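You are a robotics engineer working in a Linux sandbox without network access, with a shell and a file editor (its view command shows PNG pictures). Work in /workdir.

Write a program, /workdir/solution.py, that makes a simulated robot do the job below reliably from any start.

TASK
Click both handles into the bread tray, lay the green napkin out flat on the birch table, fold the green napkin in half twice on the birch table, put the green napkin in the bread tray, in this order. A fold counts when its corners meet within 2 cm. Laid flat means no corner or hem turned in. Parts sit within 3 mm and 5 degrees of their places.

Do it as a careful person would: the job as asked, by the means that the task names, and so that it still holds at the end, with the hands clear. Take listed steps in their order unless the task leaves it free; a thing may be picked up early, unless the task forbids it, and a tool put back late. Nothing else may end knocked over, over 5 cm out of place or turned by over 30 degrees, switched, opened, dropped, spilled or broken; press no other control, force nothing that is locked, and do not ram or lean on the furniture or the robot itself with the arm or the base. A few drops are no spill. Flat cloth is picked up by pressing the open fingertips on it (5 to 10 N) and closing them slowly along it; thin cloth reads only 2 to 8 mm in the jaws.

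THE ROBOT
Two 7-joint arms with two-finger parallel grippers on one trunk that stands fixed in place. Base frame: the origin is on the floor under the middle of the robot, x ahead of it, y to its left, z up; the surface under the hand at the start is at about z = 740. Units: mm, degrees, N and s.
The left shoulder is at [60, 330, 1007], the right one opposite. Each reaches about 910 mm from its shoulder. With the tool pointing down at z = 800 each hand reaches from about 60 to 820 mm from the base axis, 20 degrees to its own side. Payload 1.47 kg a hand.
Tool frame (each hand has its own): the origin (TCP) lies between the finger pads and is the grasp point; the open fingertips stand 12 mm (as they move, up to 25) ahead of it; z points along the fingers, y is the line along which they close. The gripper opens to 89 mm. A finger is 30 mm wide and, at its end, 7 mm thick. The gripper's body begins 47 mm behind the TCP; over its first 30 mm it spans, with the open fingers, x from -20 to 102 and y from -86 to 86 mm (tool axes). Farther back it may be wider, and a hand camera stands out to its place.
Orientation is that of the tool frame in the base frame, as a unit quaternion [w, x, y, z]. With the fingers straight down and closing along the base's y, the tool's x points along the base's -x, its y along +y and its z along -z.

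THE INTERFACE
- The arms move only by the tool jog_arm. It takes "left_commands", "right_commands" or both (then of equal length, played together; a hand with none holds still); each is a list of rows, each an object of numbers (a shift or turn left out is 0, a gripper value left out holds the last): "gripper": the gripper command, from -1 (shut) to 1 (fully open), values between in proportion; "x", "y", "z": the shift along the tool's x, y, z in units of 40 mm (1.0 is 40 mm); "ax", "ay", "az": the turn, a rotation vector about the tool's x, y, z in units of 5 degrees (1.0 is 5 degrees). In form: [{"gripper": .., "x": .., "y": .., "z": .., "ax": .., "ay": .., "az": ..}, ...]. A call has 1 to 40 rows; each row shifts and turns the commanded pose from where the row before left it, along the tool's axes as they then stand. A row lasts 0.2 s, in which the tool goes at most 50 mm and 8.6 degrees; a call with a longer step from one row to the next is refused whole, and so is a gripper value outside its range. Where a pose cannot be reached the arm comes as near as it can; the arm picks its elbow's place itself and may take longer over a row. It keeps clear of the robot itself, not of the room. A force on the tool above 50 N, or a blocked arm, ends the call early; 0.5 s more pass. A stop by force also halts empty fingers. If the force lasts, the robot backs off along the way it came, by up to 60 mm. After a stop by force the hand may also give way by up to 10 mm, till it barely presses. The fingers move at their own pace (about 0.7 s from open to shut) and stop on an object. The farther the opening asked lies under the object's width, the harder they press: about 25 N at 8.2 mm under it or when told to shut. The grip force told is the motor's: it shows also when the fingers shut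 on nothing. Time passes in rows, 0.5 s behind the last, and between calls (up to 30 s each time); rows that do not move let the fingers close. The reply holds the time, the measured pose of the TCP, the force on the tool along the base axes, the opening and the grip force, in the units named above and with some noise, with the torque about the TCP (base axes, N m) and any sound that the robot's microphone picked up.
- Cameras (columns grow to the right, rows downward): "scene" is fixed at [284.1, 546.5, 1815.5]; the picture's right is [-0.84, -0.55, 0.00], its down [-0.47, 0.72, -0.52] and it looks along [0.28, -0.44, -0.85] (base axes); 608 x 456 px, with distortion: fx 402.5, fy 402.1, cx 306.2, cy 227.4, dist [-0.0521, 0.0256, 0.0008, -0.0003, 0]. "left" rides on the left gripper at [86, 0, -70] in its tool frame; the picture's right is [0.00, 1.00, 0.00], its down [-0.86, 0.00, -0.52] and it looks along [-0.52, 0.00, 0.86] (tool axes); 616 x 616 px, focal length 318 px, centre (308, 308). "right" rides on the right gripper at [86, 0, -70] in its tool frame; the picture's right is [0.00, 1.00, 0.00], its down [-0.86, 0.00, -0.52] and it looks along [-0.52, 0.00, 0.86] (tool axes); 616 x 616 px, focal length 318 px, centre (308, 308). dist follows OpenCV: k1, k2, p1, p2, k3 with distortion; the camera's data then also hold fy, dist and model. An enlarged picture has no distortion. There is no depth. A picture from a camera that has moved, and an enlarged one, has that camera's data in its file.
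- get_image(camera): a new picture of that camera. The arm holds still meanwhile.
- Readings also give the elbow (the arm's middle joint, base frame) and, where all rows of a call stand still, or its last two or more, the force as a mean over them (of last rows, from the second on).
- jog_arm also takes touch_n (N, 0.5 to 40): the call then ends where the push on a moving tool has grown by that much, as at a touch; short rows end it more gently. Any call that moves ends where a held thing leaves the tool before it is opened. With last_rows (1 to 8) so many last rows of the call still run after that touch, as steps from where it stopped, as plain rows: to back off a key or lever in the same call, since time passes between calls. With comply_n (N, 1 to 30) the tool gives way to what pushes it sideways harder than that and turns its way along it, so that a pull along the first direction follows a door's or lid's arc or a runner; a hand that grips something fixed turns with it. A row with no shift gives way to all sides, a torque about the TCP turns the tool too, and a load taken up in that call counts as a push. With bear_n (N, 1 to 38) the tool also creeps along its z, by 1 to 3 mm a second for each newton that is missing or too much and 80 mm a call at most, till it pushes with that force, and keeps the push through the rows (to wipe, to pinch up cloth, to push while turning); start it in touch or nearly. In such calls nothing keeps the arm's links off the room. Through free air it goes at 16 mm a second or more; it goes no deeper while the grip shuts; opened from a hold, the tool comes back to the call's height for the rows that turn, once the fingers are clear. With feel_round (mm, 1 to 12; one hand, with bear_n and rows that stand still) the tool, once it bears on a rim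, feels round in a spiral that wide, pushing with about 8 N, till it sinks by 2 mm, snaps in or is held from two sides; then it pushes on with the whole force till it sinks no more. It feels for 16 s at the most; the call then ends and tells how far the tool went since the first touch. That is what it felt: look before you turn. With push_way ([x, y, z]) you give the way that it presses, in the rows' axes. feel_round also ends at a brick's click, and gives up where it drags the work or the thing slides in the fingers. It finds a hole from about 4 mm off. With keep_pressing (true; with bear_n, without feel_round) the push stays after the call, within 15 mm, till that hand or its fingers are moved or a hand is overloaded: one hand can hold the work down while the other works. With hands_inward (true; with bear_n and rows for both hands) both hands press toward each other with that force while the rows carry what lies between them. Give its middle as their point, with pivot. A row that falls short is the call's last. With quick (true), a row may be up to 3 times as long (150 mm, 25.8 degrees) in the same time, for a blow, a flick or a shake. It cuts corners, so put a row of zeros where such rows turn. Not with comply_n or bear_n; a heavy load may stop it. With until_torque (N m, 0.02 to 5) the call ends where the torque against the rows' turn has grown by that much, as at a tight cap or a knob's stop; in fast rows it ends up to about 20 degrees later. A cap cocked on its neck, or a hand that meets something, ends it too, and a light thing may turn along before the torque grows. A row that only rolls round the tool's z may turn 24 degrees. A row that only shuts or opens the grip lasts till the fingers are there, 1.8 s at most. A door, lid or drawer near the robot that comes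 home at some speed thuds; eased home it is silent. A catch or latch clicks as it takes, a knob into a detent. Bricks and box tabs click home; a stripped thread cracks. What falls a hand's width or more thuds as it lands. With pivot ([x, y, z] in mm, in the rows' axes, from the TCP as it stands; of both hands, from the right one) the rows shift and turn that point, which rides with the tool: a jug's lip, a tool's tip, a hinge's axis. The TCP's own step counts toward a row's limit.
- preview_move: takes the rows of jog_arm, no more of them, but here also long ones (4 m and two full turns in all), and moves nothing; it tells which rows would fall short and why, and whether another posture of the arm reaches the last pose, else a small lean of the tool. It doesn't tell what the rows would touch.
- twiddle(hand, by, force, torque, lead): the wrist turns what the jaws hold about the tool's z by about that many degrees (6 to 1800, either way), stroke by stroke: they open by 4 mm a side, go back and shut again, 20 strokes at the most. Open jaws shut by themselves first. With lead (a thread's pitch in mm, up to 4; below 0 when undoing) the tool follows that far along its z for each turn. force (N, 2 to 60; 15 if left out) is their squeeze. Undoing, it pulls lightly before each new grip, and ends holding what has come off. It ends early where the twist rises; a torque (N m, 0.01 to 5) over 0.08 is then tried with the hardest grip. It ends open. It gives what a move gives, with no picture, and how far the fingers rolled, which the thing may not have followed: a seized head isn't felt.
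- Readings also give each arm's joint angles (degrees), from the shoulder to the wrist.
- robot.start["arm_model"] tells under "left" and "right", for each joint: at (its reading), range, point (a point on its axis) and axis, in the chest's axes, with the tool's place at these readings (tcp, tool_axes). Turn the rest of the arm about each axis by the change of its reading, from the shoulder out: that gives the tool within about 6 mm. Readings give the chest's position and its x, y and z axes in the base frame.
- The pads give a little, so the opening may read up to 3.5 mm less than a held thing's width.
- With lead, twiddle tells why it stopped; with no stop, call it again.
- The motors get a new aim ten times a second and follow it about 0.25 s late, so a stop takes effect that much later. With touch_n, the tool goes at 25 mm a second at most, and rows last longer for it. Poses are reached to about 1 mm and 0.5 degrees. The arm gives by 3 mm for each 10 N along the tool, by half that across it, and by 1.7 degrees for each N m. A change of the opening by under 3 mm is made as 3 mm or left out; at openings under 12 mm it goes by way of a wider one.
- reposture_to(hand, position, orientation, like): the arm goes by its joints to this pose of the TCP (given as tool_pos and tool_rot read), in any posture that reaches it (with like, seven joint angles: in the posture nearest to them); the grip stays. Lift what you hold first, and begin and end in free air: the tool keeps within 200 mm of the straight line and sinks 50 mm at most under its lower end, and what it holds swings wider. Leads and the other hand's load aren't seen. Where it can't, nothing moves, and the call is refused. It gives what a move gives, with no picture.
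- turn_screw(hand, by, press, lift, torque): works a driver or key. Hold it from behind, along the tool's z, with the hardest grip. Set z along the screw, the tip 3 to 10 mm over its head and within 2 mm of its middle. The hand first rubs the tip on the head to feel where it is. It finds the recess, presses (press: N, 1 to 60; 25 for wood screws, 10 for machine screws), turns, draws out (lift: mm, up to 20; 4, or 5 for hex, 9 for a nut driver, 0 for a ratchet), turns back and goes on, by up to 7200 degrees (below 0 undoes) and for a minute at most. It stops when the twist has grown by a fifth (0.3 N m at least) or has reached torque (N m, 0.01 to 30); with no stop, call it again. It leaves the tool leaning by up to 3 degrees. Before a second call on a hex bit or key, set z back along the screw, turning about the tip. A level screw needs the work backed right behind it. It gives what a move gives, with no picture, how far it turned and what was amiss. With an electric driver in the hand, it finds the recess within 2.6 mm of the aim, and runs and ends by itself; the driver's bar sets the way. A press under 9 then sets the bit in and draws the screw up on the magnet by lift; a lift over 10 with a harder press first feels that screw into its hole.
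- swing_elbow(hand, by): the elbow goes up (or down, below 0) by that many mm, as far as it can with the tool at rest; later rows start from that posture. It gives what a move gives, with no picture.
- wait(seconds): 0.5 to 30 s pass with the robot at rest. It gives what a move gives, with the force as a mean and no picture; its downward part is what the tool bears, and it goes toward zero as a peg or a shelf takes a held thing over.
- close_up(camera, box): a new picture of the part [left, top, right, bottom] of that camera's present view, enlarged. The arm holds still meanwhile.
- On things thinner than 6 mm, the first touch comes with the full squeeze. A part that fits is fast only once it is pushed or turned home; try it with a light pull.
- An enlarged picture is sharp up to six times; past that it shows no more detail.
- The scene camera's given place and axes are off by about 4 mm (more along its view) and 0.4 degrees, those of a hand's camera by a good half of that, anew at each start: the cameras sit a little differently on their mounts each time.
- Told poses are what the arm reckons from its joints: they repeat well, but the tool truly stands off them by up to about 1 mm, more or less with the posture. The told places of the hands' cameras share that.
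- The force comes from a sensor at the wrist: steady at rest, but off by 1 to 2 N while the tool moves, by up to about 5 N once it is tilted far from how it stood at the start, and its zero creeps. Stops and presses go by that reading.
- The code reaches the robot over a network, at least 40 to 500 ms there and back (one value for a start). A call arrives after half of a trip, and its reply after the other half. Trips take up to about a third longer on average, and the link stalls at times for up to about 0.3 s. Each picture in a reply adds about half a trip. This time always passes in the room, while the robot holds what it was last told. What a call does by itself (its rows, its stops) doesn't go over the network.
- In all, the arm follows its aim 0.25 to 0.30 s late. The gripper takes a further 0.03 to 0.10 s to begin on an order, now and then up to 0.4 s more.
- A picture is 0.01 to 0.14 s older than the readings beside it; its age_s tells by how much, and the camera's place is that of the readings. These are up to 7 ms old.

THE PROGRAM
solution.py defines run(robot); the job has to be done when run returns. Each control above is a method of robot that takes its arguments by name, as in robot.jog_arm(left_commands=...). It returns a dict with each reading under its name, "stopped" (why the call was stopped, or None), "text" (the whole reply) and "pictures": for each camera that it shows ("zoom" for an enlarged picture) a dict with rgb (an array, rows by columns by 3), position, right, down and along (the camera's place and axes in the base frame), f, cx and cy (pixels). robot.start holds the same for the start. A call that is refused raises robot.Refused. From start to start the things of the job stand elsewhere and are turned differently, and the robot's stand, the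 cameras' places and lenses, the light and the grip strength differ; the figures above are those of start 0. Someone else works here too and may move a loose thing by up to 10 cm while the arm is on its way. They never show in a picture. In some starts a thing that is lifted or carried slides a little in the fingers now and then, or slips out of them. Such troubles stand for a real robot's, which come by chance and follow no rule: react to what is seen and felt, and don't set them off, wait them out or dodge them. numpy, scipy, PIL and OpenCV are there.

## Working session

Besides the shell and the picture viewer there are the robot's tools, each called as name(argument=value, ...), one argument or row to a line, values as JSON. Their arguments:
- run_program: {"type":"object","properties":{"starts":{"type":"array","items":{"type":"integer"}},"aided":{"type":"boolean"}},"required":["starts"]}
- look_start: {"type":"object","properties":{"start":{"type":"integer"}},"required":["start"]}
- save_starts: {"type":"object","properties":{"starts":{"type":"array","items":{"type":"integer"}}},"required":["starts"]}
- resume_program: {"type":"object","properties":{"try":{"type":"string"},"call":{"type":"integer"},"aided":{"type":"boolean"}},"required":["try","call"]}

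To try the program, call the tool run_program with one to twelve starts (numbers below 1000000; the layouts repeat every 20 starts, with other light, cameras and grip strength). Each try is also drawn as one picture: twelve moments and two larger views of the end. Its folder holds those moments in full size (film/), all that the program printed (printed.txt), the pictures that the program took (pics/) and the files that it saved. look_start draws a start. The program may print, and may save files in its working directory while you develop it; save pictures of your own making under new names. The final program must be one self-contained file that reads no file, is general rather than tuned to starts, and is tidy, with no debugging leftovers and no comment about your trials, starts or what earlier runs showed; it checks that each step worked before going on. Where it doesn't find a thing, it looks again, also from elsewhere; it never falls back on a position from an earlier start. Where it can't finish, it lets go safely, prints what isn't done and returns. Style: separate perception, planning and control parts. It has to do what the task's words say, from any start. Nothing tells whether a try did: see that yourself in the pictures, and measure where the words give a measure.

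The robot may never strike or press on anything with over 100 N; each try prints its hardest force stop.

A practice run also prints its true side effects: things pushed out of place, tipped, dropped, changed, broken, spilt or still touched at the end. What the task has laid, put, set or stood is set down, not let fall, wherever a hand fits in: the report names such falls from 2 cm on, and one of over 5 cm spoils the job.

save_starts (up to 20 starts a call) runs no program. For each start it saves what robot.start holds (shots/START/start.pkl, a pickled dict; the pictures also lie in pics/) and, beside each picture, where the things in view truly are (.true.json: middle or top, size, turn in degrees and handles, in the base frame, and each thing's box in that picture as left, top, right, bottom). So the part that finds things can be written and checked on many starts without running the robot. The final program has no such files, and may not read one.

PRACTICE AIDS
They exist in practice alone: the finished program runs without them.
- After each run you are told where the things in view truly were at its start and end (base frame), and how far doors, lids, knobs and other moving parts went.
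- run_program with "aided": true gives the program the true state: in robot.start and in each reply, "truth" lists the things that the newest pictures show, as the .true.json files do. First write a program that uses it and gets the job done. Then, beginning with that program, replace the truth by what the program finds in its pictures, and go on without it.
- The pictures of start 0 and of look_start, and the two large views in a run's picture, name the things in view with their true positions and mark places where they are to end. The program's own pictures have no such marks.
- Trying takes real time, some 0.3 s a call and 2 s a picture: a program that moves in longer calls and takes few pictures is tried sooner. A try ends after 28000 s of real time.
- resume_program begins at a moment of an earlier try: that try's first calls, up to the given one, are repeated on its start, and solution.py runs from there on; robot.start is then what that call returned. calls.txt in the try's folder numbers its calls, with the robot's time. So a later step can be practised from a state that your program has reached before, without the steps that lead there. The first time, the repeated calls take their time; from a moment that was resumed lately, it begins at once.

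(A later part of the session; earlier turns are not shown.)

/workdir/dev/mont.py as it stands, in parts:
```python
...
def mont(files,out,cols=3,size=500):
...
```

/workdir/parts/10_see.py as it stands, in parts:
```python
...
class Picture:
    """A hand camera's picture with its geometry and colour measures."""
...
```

```bash
cd /workdir && for s in 0 3 7 4; do echo "== $s"; sed -n 1,22p runs/020_start$s/log.txt | cut -c1-330; done
```

```text
== 0
    #1 t=5.3 jog_arm  | r [414.9, -409.2, 1090.5, 180.1, 15.2, -0.2] F[0.5, -0.4, -0.1] g88.9/0
{'name': 'bread tray', 'centre': [411.0, -391.0, 756.0], 'size': [272.0, 256.0, 32.0], 'yaw': -92.0, 'tilt': 0, 'foot_top_z': [740.0, 772.0]} [{'name': 'brass handle', 'centre': [626.0, -457.0, 779.0], 'size': [12.0, 92.0, 65.0], 'yaw': 175.0, 'tilt': 0, 'foot_top_z': [746.0, 811.0]}, {'name': 'brass handle', 'centre': [636.0, -
    #3 t=9.1 jog_arm  | r [625.1, -456.5, 878.4, 85.1, -0.1, 0.4] F[0.2, 0.0, 0.0] g60.1/0
    #6 t=11.0 jog_arm  | r [626.2, -457.7, 806.3, 85.1, -0.2, 0.0] F[0.2, -0.3, 0.4] g30.0/0
    #7 t=12.6 jog_arm  | r [625.6, -457.3, 805.4, 85.1, -0.0, -0.3] F[0.4, 0.0, -0.0] g7.4/25
    #8 t=13.9 jog_arm  | r [626.2, -457.1, 835.5, 85.2, -0.2, 0.0] F[0.4, 0.0, -0.5] g7.4/25
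    #9 t=15.0 jog_arm  | r [625.5, -456.8, 864.7, 84.7, 0.1, 0.2] F[0.2, 0.2, -0.6] g7.4/25
held {'name': 'brass handle', 'centre': [625.0, -456.0, 838.0], 'size': [12.0, 92.0, 65.0], 'yaw': 175.0, 'tilt': 1, 'foot_top_z': [805.0, 871.0]} [ 6.25500000e+02 -4.56800000e+02  8.64700000e+02  8.47323397e+01
  9.20948983e-02  2.39057280e-01]
    #11 t=18.0 jog_arm  | r [470.6, -480.1, 865.0, 150.9, 0.1, -0.3] F[0.4, 0.2, 0.3] g0.0/20 stopped in row 9 (right hand): the held thing left the tool; the commanded pose is now the measured one
held {'name': 'brass handle', 'centre': [560.0, -618.0, 745.0], 'size': [12.0, 92.0, 65.0], 'yaw': -156.0, 'tilt': 93, 'foot_top_z': [738.0, 753.0]} [ 4.70600000e+02 -4.80100000e+02  8.65000000e+02  1.50926982e+02
  5.33982426e-02 -2.50605057e-01]
    #14 t=20.3 jog_arm  | r [406.3, -519.1, 835.0, 177.9, 0.0, -0.0] F[0.4, 0.3, 0.2] g0.0/20
    #15 t=22.5 jog_arm {'touch_n': 4} | r [406.5, -519.7, 815.0, 177.9, -0.1, 0.0] F[0.1, 0.2, 0.0] g0.0/20
    #16 t=24.8 jog_arm {'bear_n': 25} | r [407.7, -520.6, 795.9, 177.9, 0.1, -0.1] F[-4.2, 2.2, 14.2] g0.0/20
    #17 t=26.0 wait {'seconds': 0.5} | l [446.3, 119.3, 1001.3, 0.0, -0.1, 0.0] F[0.1, -0.3, -0.0] g88.9/0 | r [407.8, -520.7, 795.9, 177.9, 0.1, -0.1] F[-6.8, 4.4, 24.3] g0.0/20
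    #18 t=27.1 jog_arm {'touch_n': 5} | r [407.5, -520.0, 796.3, 177.9, 0.0, -0.0] F[0.3, 0.0, 0.7] g0.0/21 stopped in row 2 (right hand): the force on the tool changed by as much as was asked; the commanded pose now lies on the row's line, as far along as the tool got
    #19 t=28.4 jog_arm  | r [406.8, -519.5, 796.0, 177.9, 0.0, -0.0] F[0.3, 0.0, 0.4] g40.2/0
    #20 t=29.5 jog_arm  | r [406.6, -519.3, 866.3, 177.9, 0.1, -0.1] F[-0.3, -0.1, 0.4] g40.2/0
! end ([560.0, -618.0, 745.0], -156.0, 93) [ 407. -519.]
    #22 t=33.2 jog_arm  | r [635.4, -336.5, 879.2, 85.2, -0.1, 0.1] F[0.5, 0.1, -0.1] g60.1/0
    #25 t=35.2 jog_arm  | r [636.2, -336.9, 805.8, 85.2, -0.1, 0.2] F[0.3, 0.2, 0.3] g30.0/0
== 3
    #1 t=5.2 jog_arm  | r [415.0, -410.1, 1090.1, 179.9, 14.9, 0.1] F[0.2, 0.1, -0.3] g88.7/0
{'name': 'bread tray', 'centre': [419.0, -475.0, 756.0], 'size': [272.0, 256.0, 32.0], 'yaw': -86.0, 'tilt': 0, 'foot_top_z': [740.0, 772.0]} [{'name': 'brass handle', 'centre': [643.0, -544.0, 779.0], 'size': [12.0, 92.0, 65.0], 'yaw': -173.0, 'tilt': 0, 'foot_top_z': [746.0, 811.0]}, {'name': 'brass handle', 'centre': [630.0, 
    #3 t=8.3 jog_arm  | r [644.0, -543.9, 882.2, 97.0, 0.4, -0.1] F[0.2, 0.0, 0.7] g60.1/0
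    #6 t=10.2 jog_arm  | r [642.4, -544.1, 804.3, 97.2, -0.1, -0.1] F[0.2, -0.1, 0.2] g30.1/0
    #7 t=11.7 jog_arm  | r [642.1, -544.3, 804.1, 97.2, -0.1, -0.1] F[0.3, -0.3, 0.2] g7.1/28
    #8 t=13.1 jog_arm  | r [643.6, -543.9, 834.8, 97.2, -0.1, -0.1] F[0.5, -0.1, -0.2] g7.1/28
    #9 t=14.7 jog_arm  | r [642.3, -544.7, 863.6, 96.6, -0.2, 0.1] F[0.4, -0.1, -0.5] g7.1/28
held {'name': 'brass handle', 'centre': [643.0, -545.0, 838.0], 'size': [12.0, 92.0, 65.0], 'yaw': -173.0, 'tilt': 1, 'foot_top_z': [805.0, 871.0]} [ 6.42300000e+02 -5.44700000e+02  8.63600000e+02  9.66472845e+01
 -2.47344885e-01  6.67911385e-02]
    #11 t=17.8 jog_arm  | r [425.4, -574.0, 864.6, 184.0, 0.1, 0.0] F[-0.2, -0.5, -0.4] g7.1/28
held {'name': 'brass handle', 'centre': [427.0, -572.0, 839.0], 'size': [12.0, 92.0, 65.0], 'yaw': -86.0, 'tilt': 1, 'foot_top_z': [806.0, 872.0]} [ 4.25400000e+02 -5.74000000e+02  8.64600000e+02  1.84013078e+02
  1.14565603e-01  4.01380992e-03]
    #14 t=20.2 jog_arm  | r [428.5, -602.5, 836.5, 184.1, -0.1, -0.0] F[0.3, 0.2, -0.7] g7.1/28
    #15 t=21.9 jog_arm {'touch_n': 4} | r [429.2, -603.5, 829.9, 184.1, 0.0, 0.0] F[-0.1, -0.3, 0.6] g7.1/28 stopped in row 5 (right hand): the force on the tool changed by as much as was asked; the commanded pose now lies on the row's line, as far along as the tool got
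! rim
    #16 t=38.5 jog_arm {'bear_n': 20, 'feel_round': 4} | r [429.3, -602.2, 796.9, 186.5, -0.2, 0.7] F[0.2, -0.3, 7.8] g7.1/28 the right tool went since the first touch: [0.4, 1.4, -32.8] stopped in row 3 (right hand): it sank and bears again, or is held from two sides; the commanded pose is now the measured one
    #17 t=40.8 jog_arm {'bear_n': 25} | r [430.1, -603.5, 796.7, 186.5, -0.1, 0.5] F[-8.2, 5.1, 22.1] g7.8/29
    #18 t=41.9 wait {'seconds': 0.5} | l [389.2, 37.4, 1089.7, -0.1, 0.0, 0.0] F[-0.0, 0.2, 0.4] g88.7/0 | r [430.2, -603.6, 796.7, 186.5, -0.1, 0.5] F[-8.7, 5.1, 24.0] g7.8/28
    #19 t=43.0 jog_arm {'touch_n': 5} | r [430.2, -603.8, 797.0, 186.5, -0.1, 0.6] F[-0.7, 0.5, 1.7] g7.1/28 stopped in row 2 (right hand): the force on the tool changed by as much as was asked; the commanded pose now lies on the row's line, as far along as the tool got
    #20 t=44.2 jog_arm  | r [430.0, -602.7, 796.9, 186.5, -0.1, 0.6] F[0.2, -0.0, 0.3] g40.0/0
    #21 t=45.5 jog_arm  | r [429.8, -602.7, 867.1, 186.5, -0.1, 0.6] F[0.2, -0.3, 0.1] g40.0/0
! end ([429.0, -577.0, 766.0], -86.0, 60) [ 428. -603.]
== 7
    #1 t=5.3 jog_arm  | r [414.4, -409.5, 1090.6, 180.0, 14.8, 0.1] F[-0.2, -0.1, -0.1] g88.8/0
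{'name': 'bread tray', 'centre': [359.0, -350.0, 756.0], 'size': [272.0, 256.0, 32.0], 'yaw': -84.0, 'tilt': 0, 'foot_top_z': [740.0, 772.0]} [{'name': 'brass handle', 'centre': [586.0, -410.0, 779.0], 'size': [12.0, 92.0, 65.0], 'yaw': -167.0, 'tilt': 0, 'foot_top_z': [746.0, 811.0]}, {'name': 'brass handle', 'centre': [559.0, 
    #3 t=8.3 jog_arm  | r [586.9, -410.9, 880.7, 102.9, 0.0, -0.3] F[-0.2, 0.4, 0.4] g60.1/0
    #6 t=10.3 jog_arm  | r [586.0, -410.3, 804.9, 103.0, 0.1, 0.2] F[0.0, 0.1, 0.1] g30.0/0
    #7 t=11.8 jog_arm  | r [585.8, -410.1, 805.0, 103.0, 0.1, 0.1] F[-0.2, 0.1, 0.1] g7.6/28
    #8 t=13.4 jog_arm  | r [586.0, -409.5, 835.5, 103.1, 0.1, 0.2] F[-0.1, -0.2, -0.3] g7.6/0
    #9 t=14.3 jog_arm  | r [585.5, -410.4, 864.4, 103.0, -0.1, 0.1] F[-0.6, 0.7, 0.0] g6.7/2
held {'name': 'brass handle', 'centre': [582.0, -410.0, 799.0], 'size': [12.0, 92.0, 65.0], 'yaw': -166.0, 'tilt': 0, 'foot_top_z': [766.0, 831.0]} [ 5.85500000e+02 -4.10400000e+02  8.64400000e+02  1.02984434e+02
 -8.96160085e-02  7.13036696e-02]
    #11 t=15.2 jog_arm  | r [581.5, -411.4, 865.5, 105.0, 0.1, -0.1] F[-0.3, -0.3, 0.6] g0.0/23 stopped in row 1 (right hand): the held thing left the tool; the commanded pose is now the measured one
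held {'name': 'brass handle', 'centre': [559.0, -293.0, 779.0], 'size': [12.0, 92.0, 65.0], 'yaw': -167.0, 'tilt': 0, 'foot_top_z': [746.0, 811.0]} [ 5.81500000e+02 -4.11400000e+02  8.65500000e+02  1.04953656e+02
  9.08956178e-02 -6.98050836e-02]
    #14 t=19.1 jog_arm  | r [371.8, -478.1, 834.3, 186.0, 0.0, 0.0] F[-0.1, 0.2, 0.1] g0.0/23
    #15 t=21.2 jog_arm {'touch_n': 4} | r [373.0, -478.0, 814.6, 186.0, 0.0, 0.0] F[-0.1, 0.0, 0.1] g0.0/23
    #16 t=23.5 jog_arm {'bear_n': 25} | r [374.3, -478.6, 796.4, 185.8, 0.2, -0.1] F[-4.8, 1.3, 15.1] g0.0/22
    #17 t=24.7 wait {'seconds': 0.5} | l [528.9, 170.7, 980.0, 0.1, 0.1, 0.0] F[-0.2, 0.2, 0.6] g88.8/0 | r [374.4, -478.6, 796.4, 186.0, 0.2, -0.1] F[-8.0, 2.3, 25.4] g0.0/22
    #18 t=25.8 jog_arm {'touch_n': 5} | r [374.1, -478.6, 796.6, 186.0, 0.1, 0.0] F[0.1, -0.1, 1.0] g0.0/22 stopped in row 2 (right hand): the force on the tool changed by as much as was asked; the commanded pose now lies on the row's line, as far along as the tool got
    #19 t=27.1 jog_arm  | r [372.6, -477.6, 796.7, 186.0, 0.1, 0.0] F[-0.0, 0.1, 0.4] g39.9/0
    #20 t=28.3 jog_arm  | r [372.8, -478.1, 866.7, 185.8, 0.1, 0.0] F[0.1, 0.1, -0.2] g39.9/0
! end ([559.0, -293.0, 779.0], -167.0, 0) [ 372. -478.]
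    #22 t=31.5 jog_arm  | r [559.4, -292.2, 880.3, 103.2, -0.2, -0.0] F[-0.3, -0.5, 0.2] g60.1/0
    #25 t=33.5 jog_arm  | r [558.4, -293.3, 804.3, 102.8, 0.1, 0.1] F[-0.3, -0.1, -0.1] g30.0/0
== 4
    #1 t=5.4 jog_arm  | r [414.8, -410.0, 1089.9, 179.8, 15.1, -0.3] F[-0.1, 0.0, 0.0] g88.7/0
{'name': 'bread tray', 'centre': [387.0, -450.0, 756.0], 'size': [272.0, 256.0, 32.0], 'yaw': -91.0, 'tilt': 0, 'foot_top_z': [740.0, 772.0]} [{'name': 'brass handle', 'centre': [566.0, -495.0, 779.0], 'size': [12.0, 92.0, 65.0], 'yaw': -180.0, 'tilt': 0, 'foot_top_z': [746.0, 811.0]}, {'name': 'brass handle', 'centre': [566.0, 
    #3 t=9.1 jog_arm  | r [566.1, -494.1, 879.8, 90.3, -0.0, 0.2] F[-0.2, 0.4, 0.5] g60.0/0
    #6 t=11.4 jog_arm  | r [565.7, -495.2, 804.8, 89.7, -0.2, 0.1] F[-0.1, 0.5, -0.2] g29.9/0
    #7 t=12.8 jog_arm  | r [565.8, -495.0, 804.8, 89.8, -0.2, 0.2] F[0.0, 0.4, 0.3] g7.5/28
    #8 t=14.5 jog_arm  | r [566.1, -495.4, 835.7, 89.8, 0.2, -0.1] F[0.1, 0.1, -0.7] g7.2/28
    #9 t=15.6 jog_arm  | r [565.5, -494.1, 865.3, 90.3, 0.1, -0.1] F[0.0, 0.3, -0.9] g7.2/28
held {'name': 'brass handle', 'centre': [566.0, -494.0, 839.0], 'size': [12.0, 92.0, 65.0], 'yaw': -180.0, 'tilt': 1, 'foot_top_z': [806.0, 872.0]} [ 5.65500000e+02 -4.94100000e+02  8.65300000e+02  9.03241620e+01
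  8.12692814e-02 -8.08107805e-02]
    #11 t=19.3 jog_arm  | r [385.5, -548.0, 865.2, 178.7, -0.1, 0.1] F[0.2, 0.2, -0.5] g7.5/28
held {'name': 'brass handle', 'centre': [385.0, -548.0, 839.0], 'size': [12.0, 92.0, 65.0], 'yaw': -91.0, 'tilt': 1, 'foot_top_z': [806.0, 871.0]} [ 3.85500000e+02 -5.48000000e+02  8.65200000e+02  1.78739544e+02
 -1.13317265e-01  1.15837973e-01]
    #14 t=21.6 jog_arm  | r [384.4, -579.6, 835.5, 179.1, 0.0, -0.0] F[-0.2, 0.2, -0.6] g7.2/28
    #15 t=23.8 jog_arm {'touch_n': 4} | r [385.2, -578.0, 814.3, 179.2, 0.0, -0.0] F[0.4, -0.1, -0.2] g7.5/28
    #16 t=26.3 jog_arm {'bear_n': 25} | r [386.3, -578.8, 809.2, 179.1, 0.6, -0.2] F[-5.4, 3.3, 19.0] g7.2/28 heard: snap
    #17 t=27.6 wait {'seconds': 0.5} | l [458.7, 59.4, 1023.4, 0.1, 0.1, 0.0] F[-0.1, -0.1, 0.0] g88.7/0 | r [386.4, -578.9, 809.2, 179.1, 0.6, -0.2] F[-6.3, 4.4, 23.1] g7.2/28
    #18 t=28.8 jog_arm {'touch_n': 5} | r [386.0, -578.1, 809.0, 179.1, 0.3, -0.2] F[1.8, -0.5, 0.7] g7.2/28 stopped in row 2 (right hand): the force on the tool changed by as much as was asked; the commanded pose now lies on the row's line, as far along as the tool got
    #19 t=30.2 jog_arm  | r [385.0, -577.7, 809.3, 179.0, 0.0, 0.1] F[0.3, 0.0, 0.2] g40.0/0
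    #20 t=31.4 jog_arm  | r [384.1, -577.4, 879.3, 179.1, 0.1, -0.0] F[-0.4, 0.1, 0.2] g40.0/0
! end ([385.0, -578.0, 785.0], -91.0, 0) [ 385. -578.]
    #22 t=35.1 jog_arm  | r [566.7, -374.6, 878.3, 90.0, -0.3, -0.2] F[0.3, -0.1, 0.0] g60.0/0
    #25 t=37.3 jog_arm  | r [566.4, -375.6, 805.7, 90.2, -0.1, -0.1] F[0.1, 0.2, 0.2] g29.9/0
```

View /workdir/runs/020_start0/film.png

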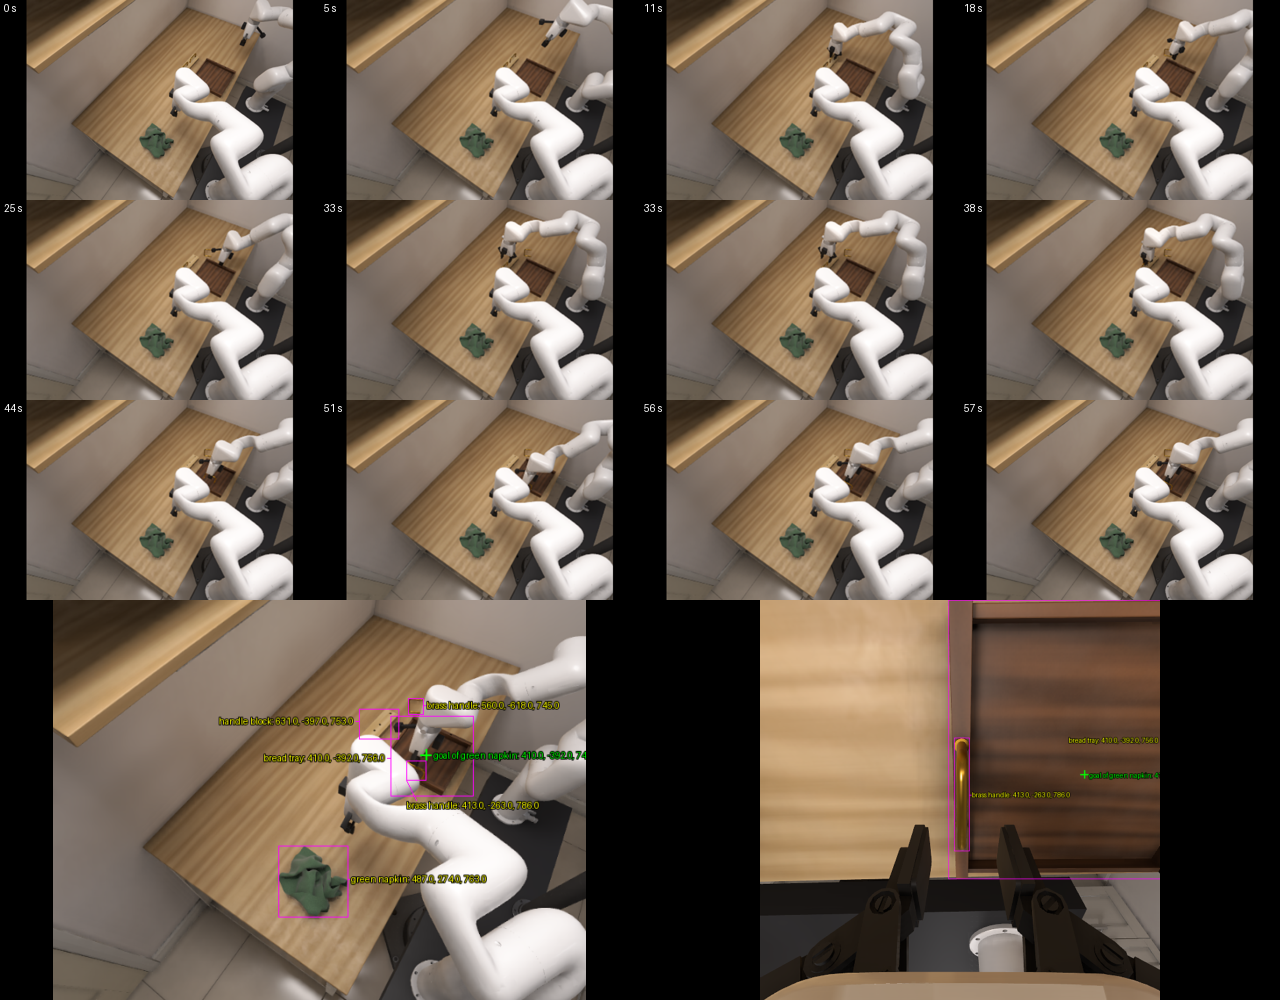

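```bash
cd /workdir && ls runs/020_start4/pics | tr '\n' ' '; python3 - <<'E'
import glob,sys
sys.path.insert(0,'dev'); from mont import mont
fs=[]
for s in range(12):
    f=sorted(x for x in glob.glob(f'runs/020_start{s}/pics/*.png') if '/000_' not in x)
    fs.append(f[0])
mont(fs,'tmp/m.png',4,480)
f=sorted(x for x in glob.glob(f'runs/020_start4/pics/*.png') if '/000_' not in x)
g=sorted(x for x in glob.glob(f'runs/020_start0/pics/*.png') if '/000_' not in x)
mont(f[1:7]+g[4:5]+g[7:8],'tmp/m2.png',4,480)
E
```

```text
000_left.json 000_left.png 000_right.json 000_right.png 000_scene.json 000_scene.png 003_right.json 003_right.png 005_right.json 005_right.png 006_zoom.json 006_zoom.png 012_right.json 012_right.png 015_right.json 015_right.png 016_zoom.json 016_zoom.png 026_right.json 026_right.png 028_right.json 028_right.png 029_zoom.json 029_zoom.png 035_right.json 035_right.png 038_right.json 038_right.png 039_zoom.json 039_zoom.png 049_right.json 049_right.png 
```

View /workdir/tmp/m.png

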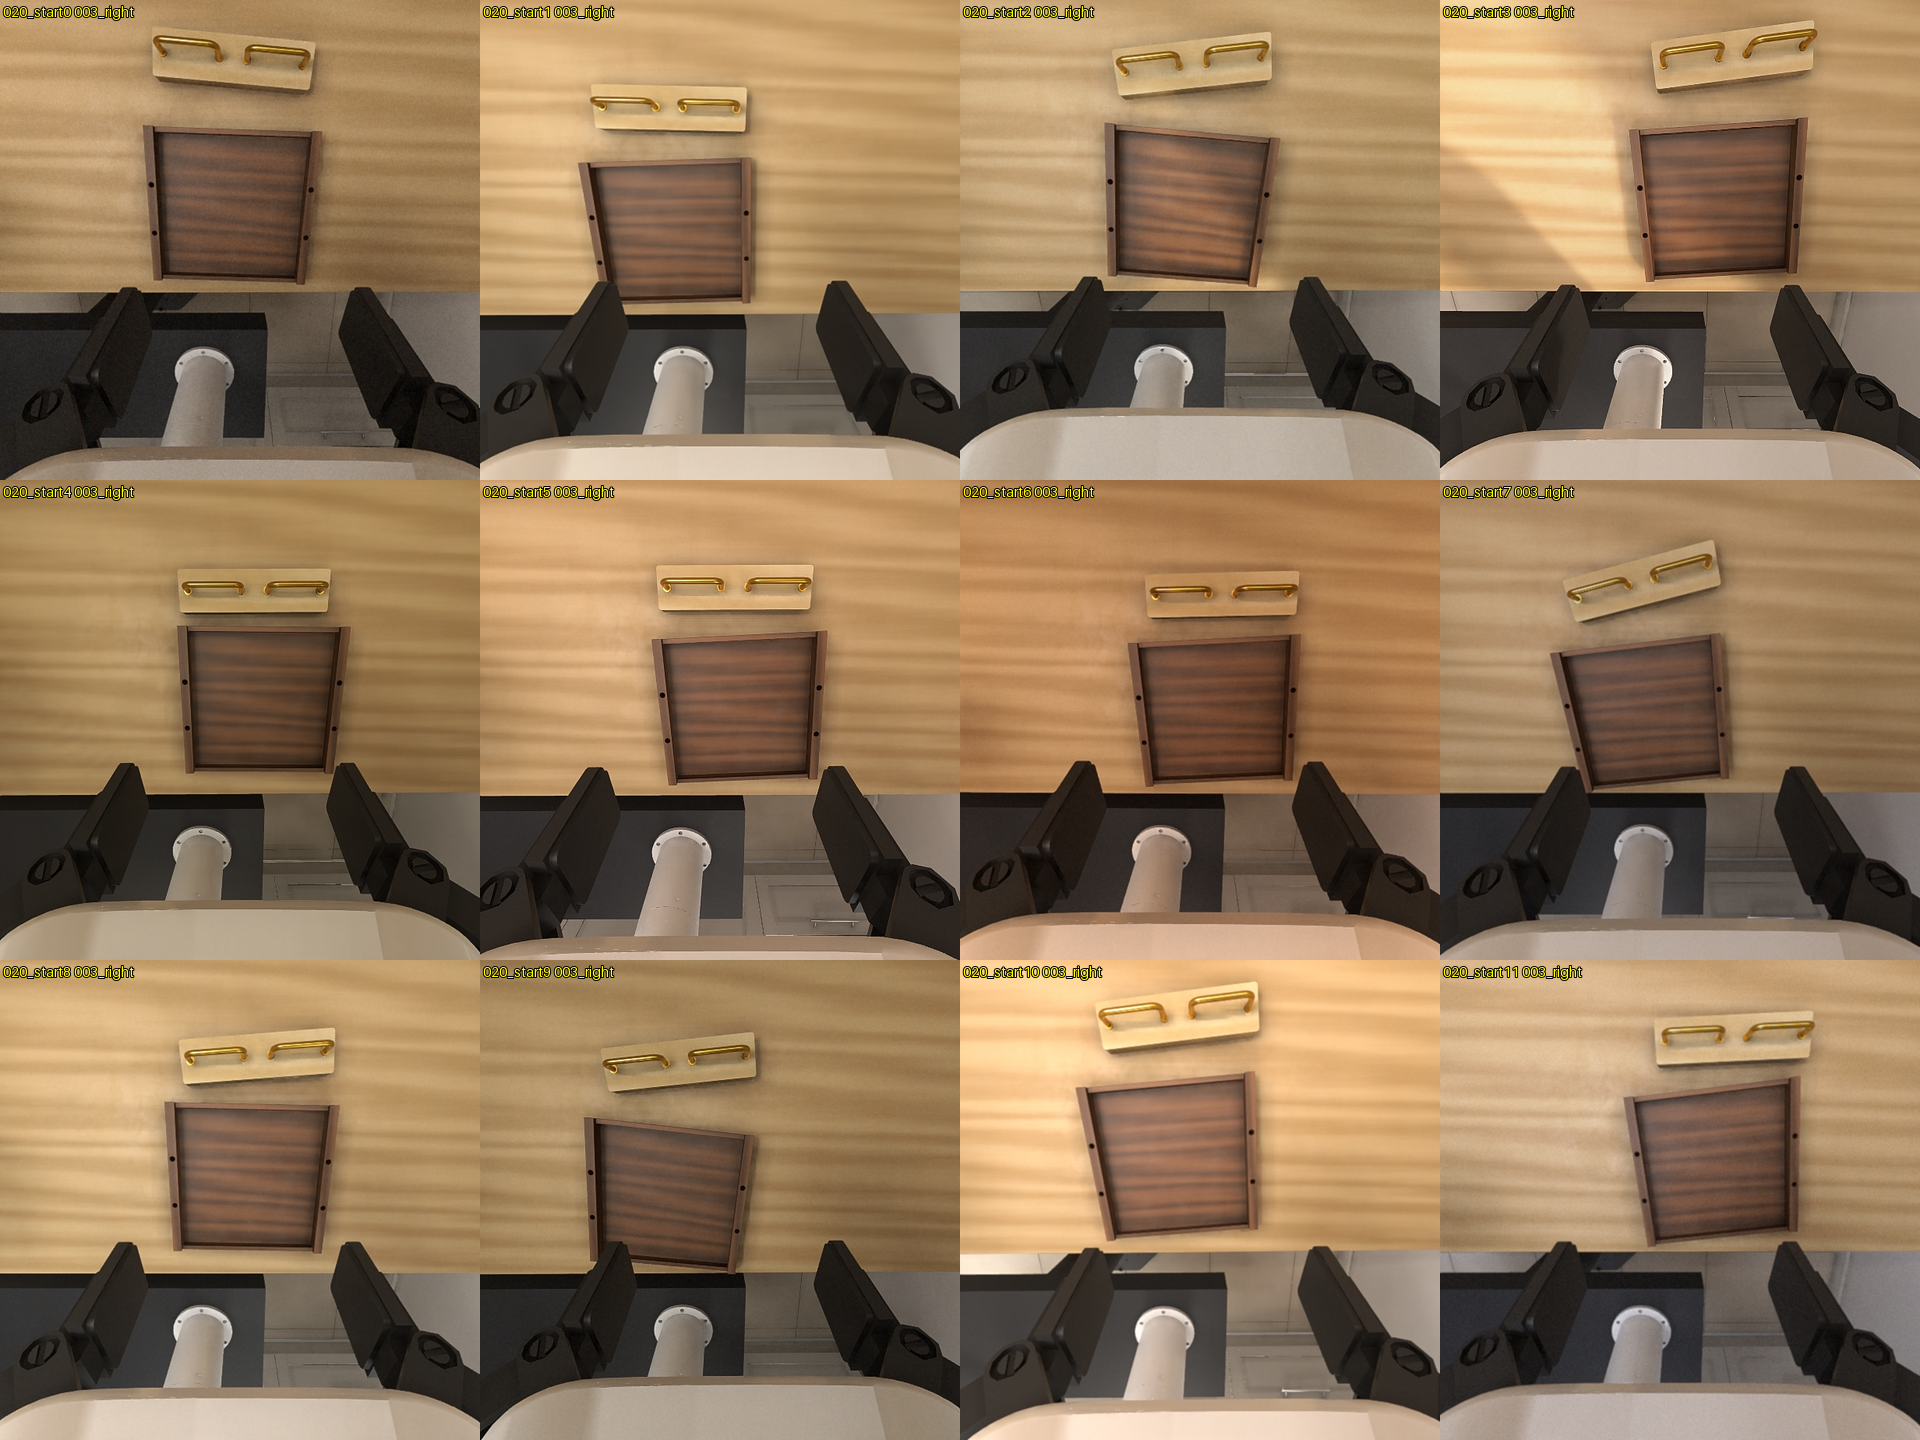

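View /workdir/tmp/m2.png

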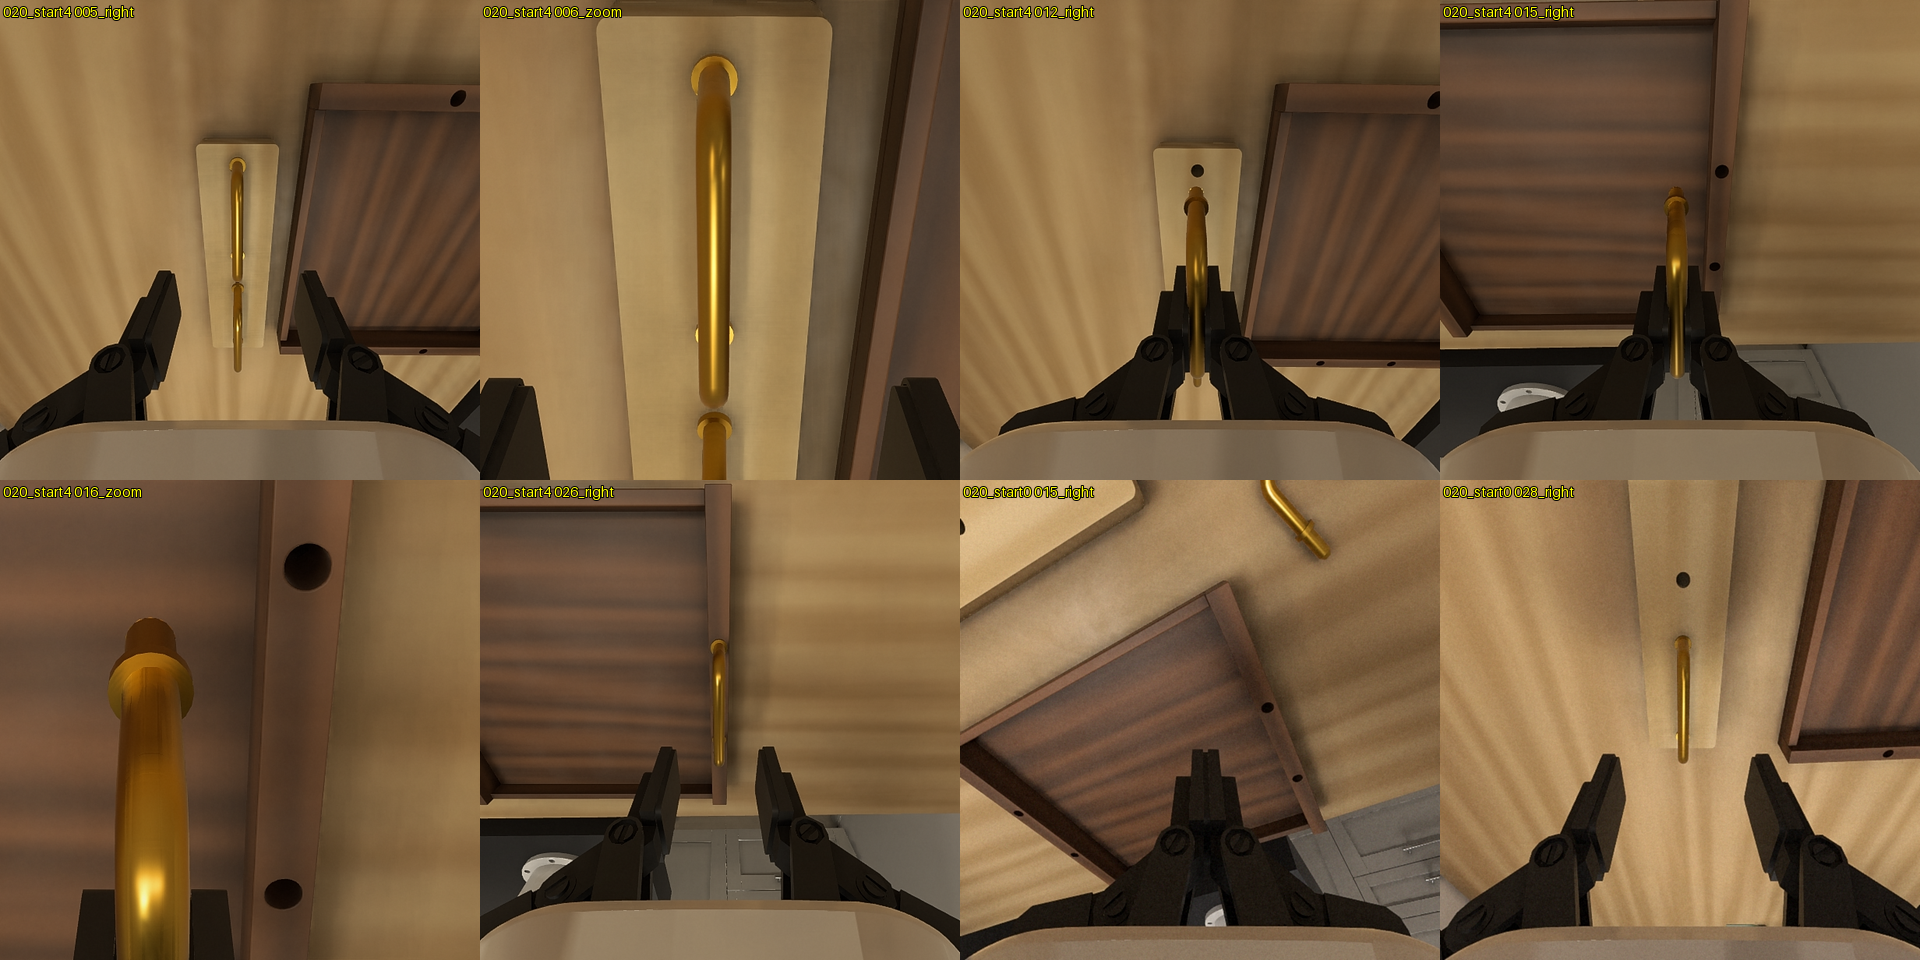

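```bash
cd /workdir && cat > dev/lib.py <<'E'
import glob, json, sys, pickle, os
src = "".join(open(f).read() for f in sorted(glob.glob("/workdir/parts/[0-3]*.py")))
exec(src)
from PIL import Image
def load(f):
    d = json.load(open(f[:-4] + ".json")); d["rgb"] = np.array(Image.open(f).convert("RGB")); return Picture(d)
def pics(run):
    return sorted(x for x in glob.glob(f"/workdir/runs/{run}/pics/*.png") if "/000_" not in x)
def grid(ims, cols, size=480, out="/workdir/tmp/m.png"):
    rows = (len(ims) + cols - 1) // cols
    W = np.zeros((rows * size, cols * size, 3), np.uint8)
    for i, im in enumerate(ims):
        if im.ndim == 2: im = np.dstack([im] * 3)
        W[i // cols * size:(i // cols + 1) * size, i % cols * size:(i % cols + 1) * size] = cv2.resize(im, (size, size), interpolation=cv2.INTER_AREA)
    Image.fromarray(W).save(out)
E
python3 - <<'E'
exec(open('dev/lib.py').read())
ims=[]
for s,k in [(0,0),(3,0),(6,0),(10,0),(0,2),(3,2),(6,2),(10,2),(1,4),(3,5),(6,5),(10,5)]:
    p=load(pics(f'020_start{s}')[k])
    soft=cv2.GaussianBlur(p.rgb.astype(np.float32),(0,0),.8)+6
    y=np.log(np.sqrt(soft[...,0]*soft[...,1])/soft[...,2])
    w=np.median(y[p.wood]) if p.wood.any() else 0
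    print(s,k,round(w,2),np.percentile(y,[90,99,99.9]).round(2))
    ims.append(cv2.applyColorMap(np.clip(y/2*255,0,255).astype(np.uint8),cv2.COLORMAP_TURBO)[...,::-1])
grid(ims,4,450)
E
```

```text
0 0 0.45 [0.5  0.62 1.39]
3 0 0.43 [0.49 0.64 1.43]
6 0 0.56 [0.62 0.71 1.45]
10 0 0.45 [0.5  0.57 1.23]
0 2 0.44 [0.51 1.62 2.08]
3 2 0.42 [0.49 1.55 2.07]
6 2 0.55 [0.72 1.76 2.19]
10 2 0.44 [0.52 1.52 2.08]
1 4 0.44 [0.51 1.03 1.63]
3 5 0.45 [0.76 1.85 2.3 ]
6 5 0.58 [1.18 2.02 2.41]
10 5 0.46 [0.79 1.87 2.46]
```

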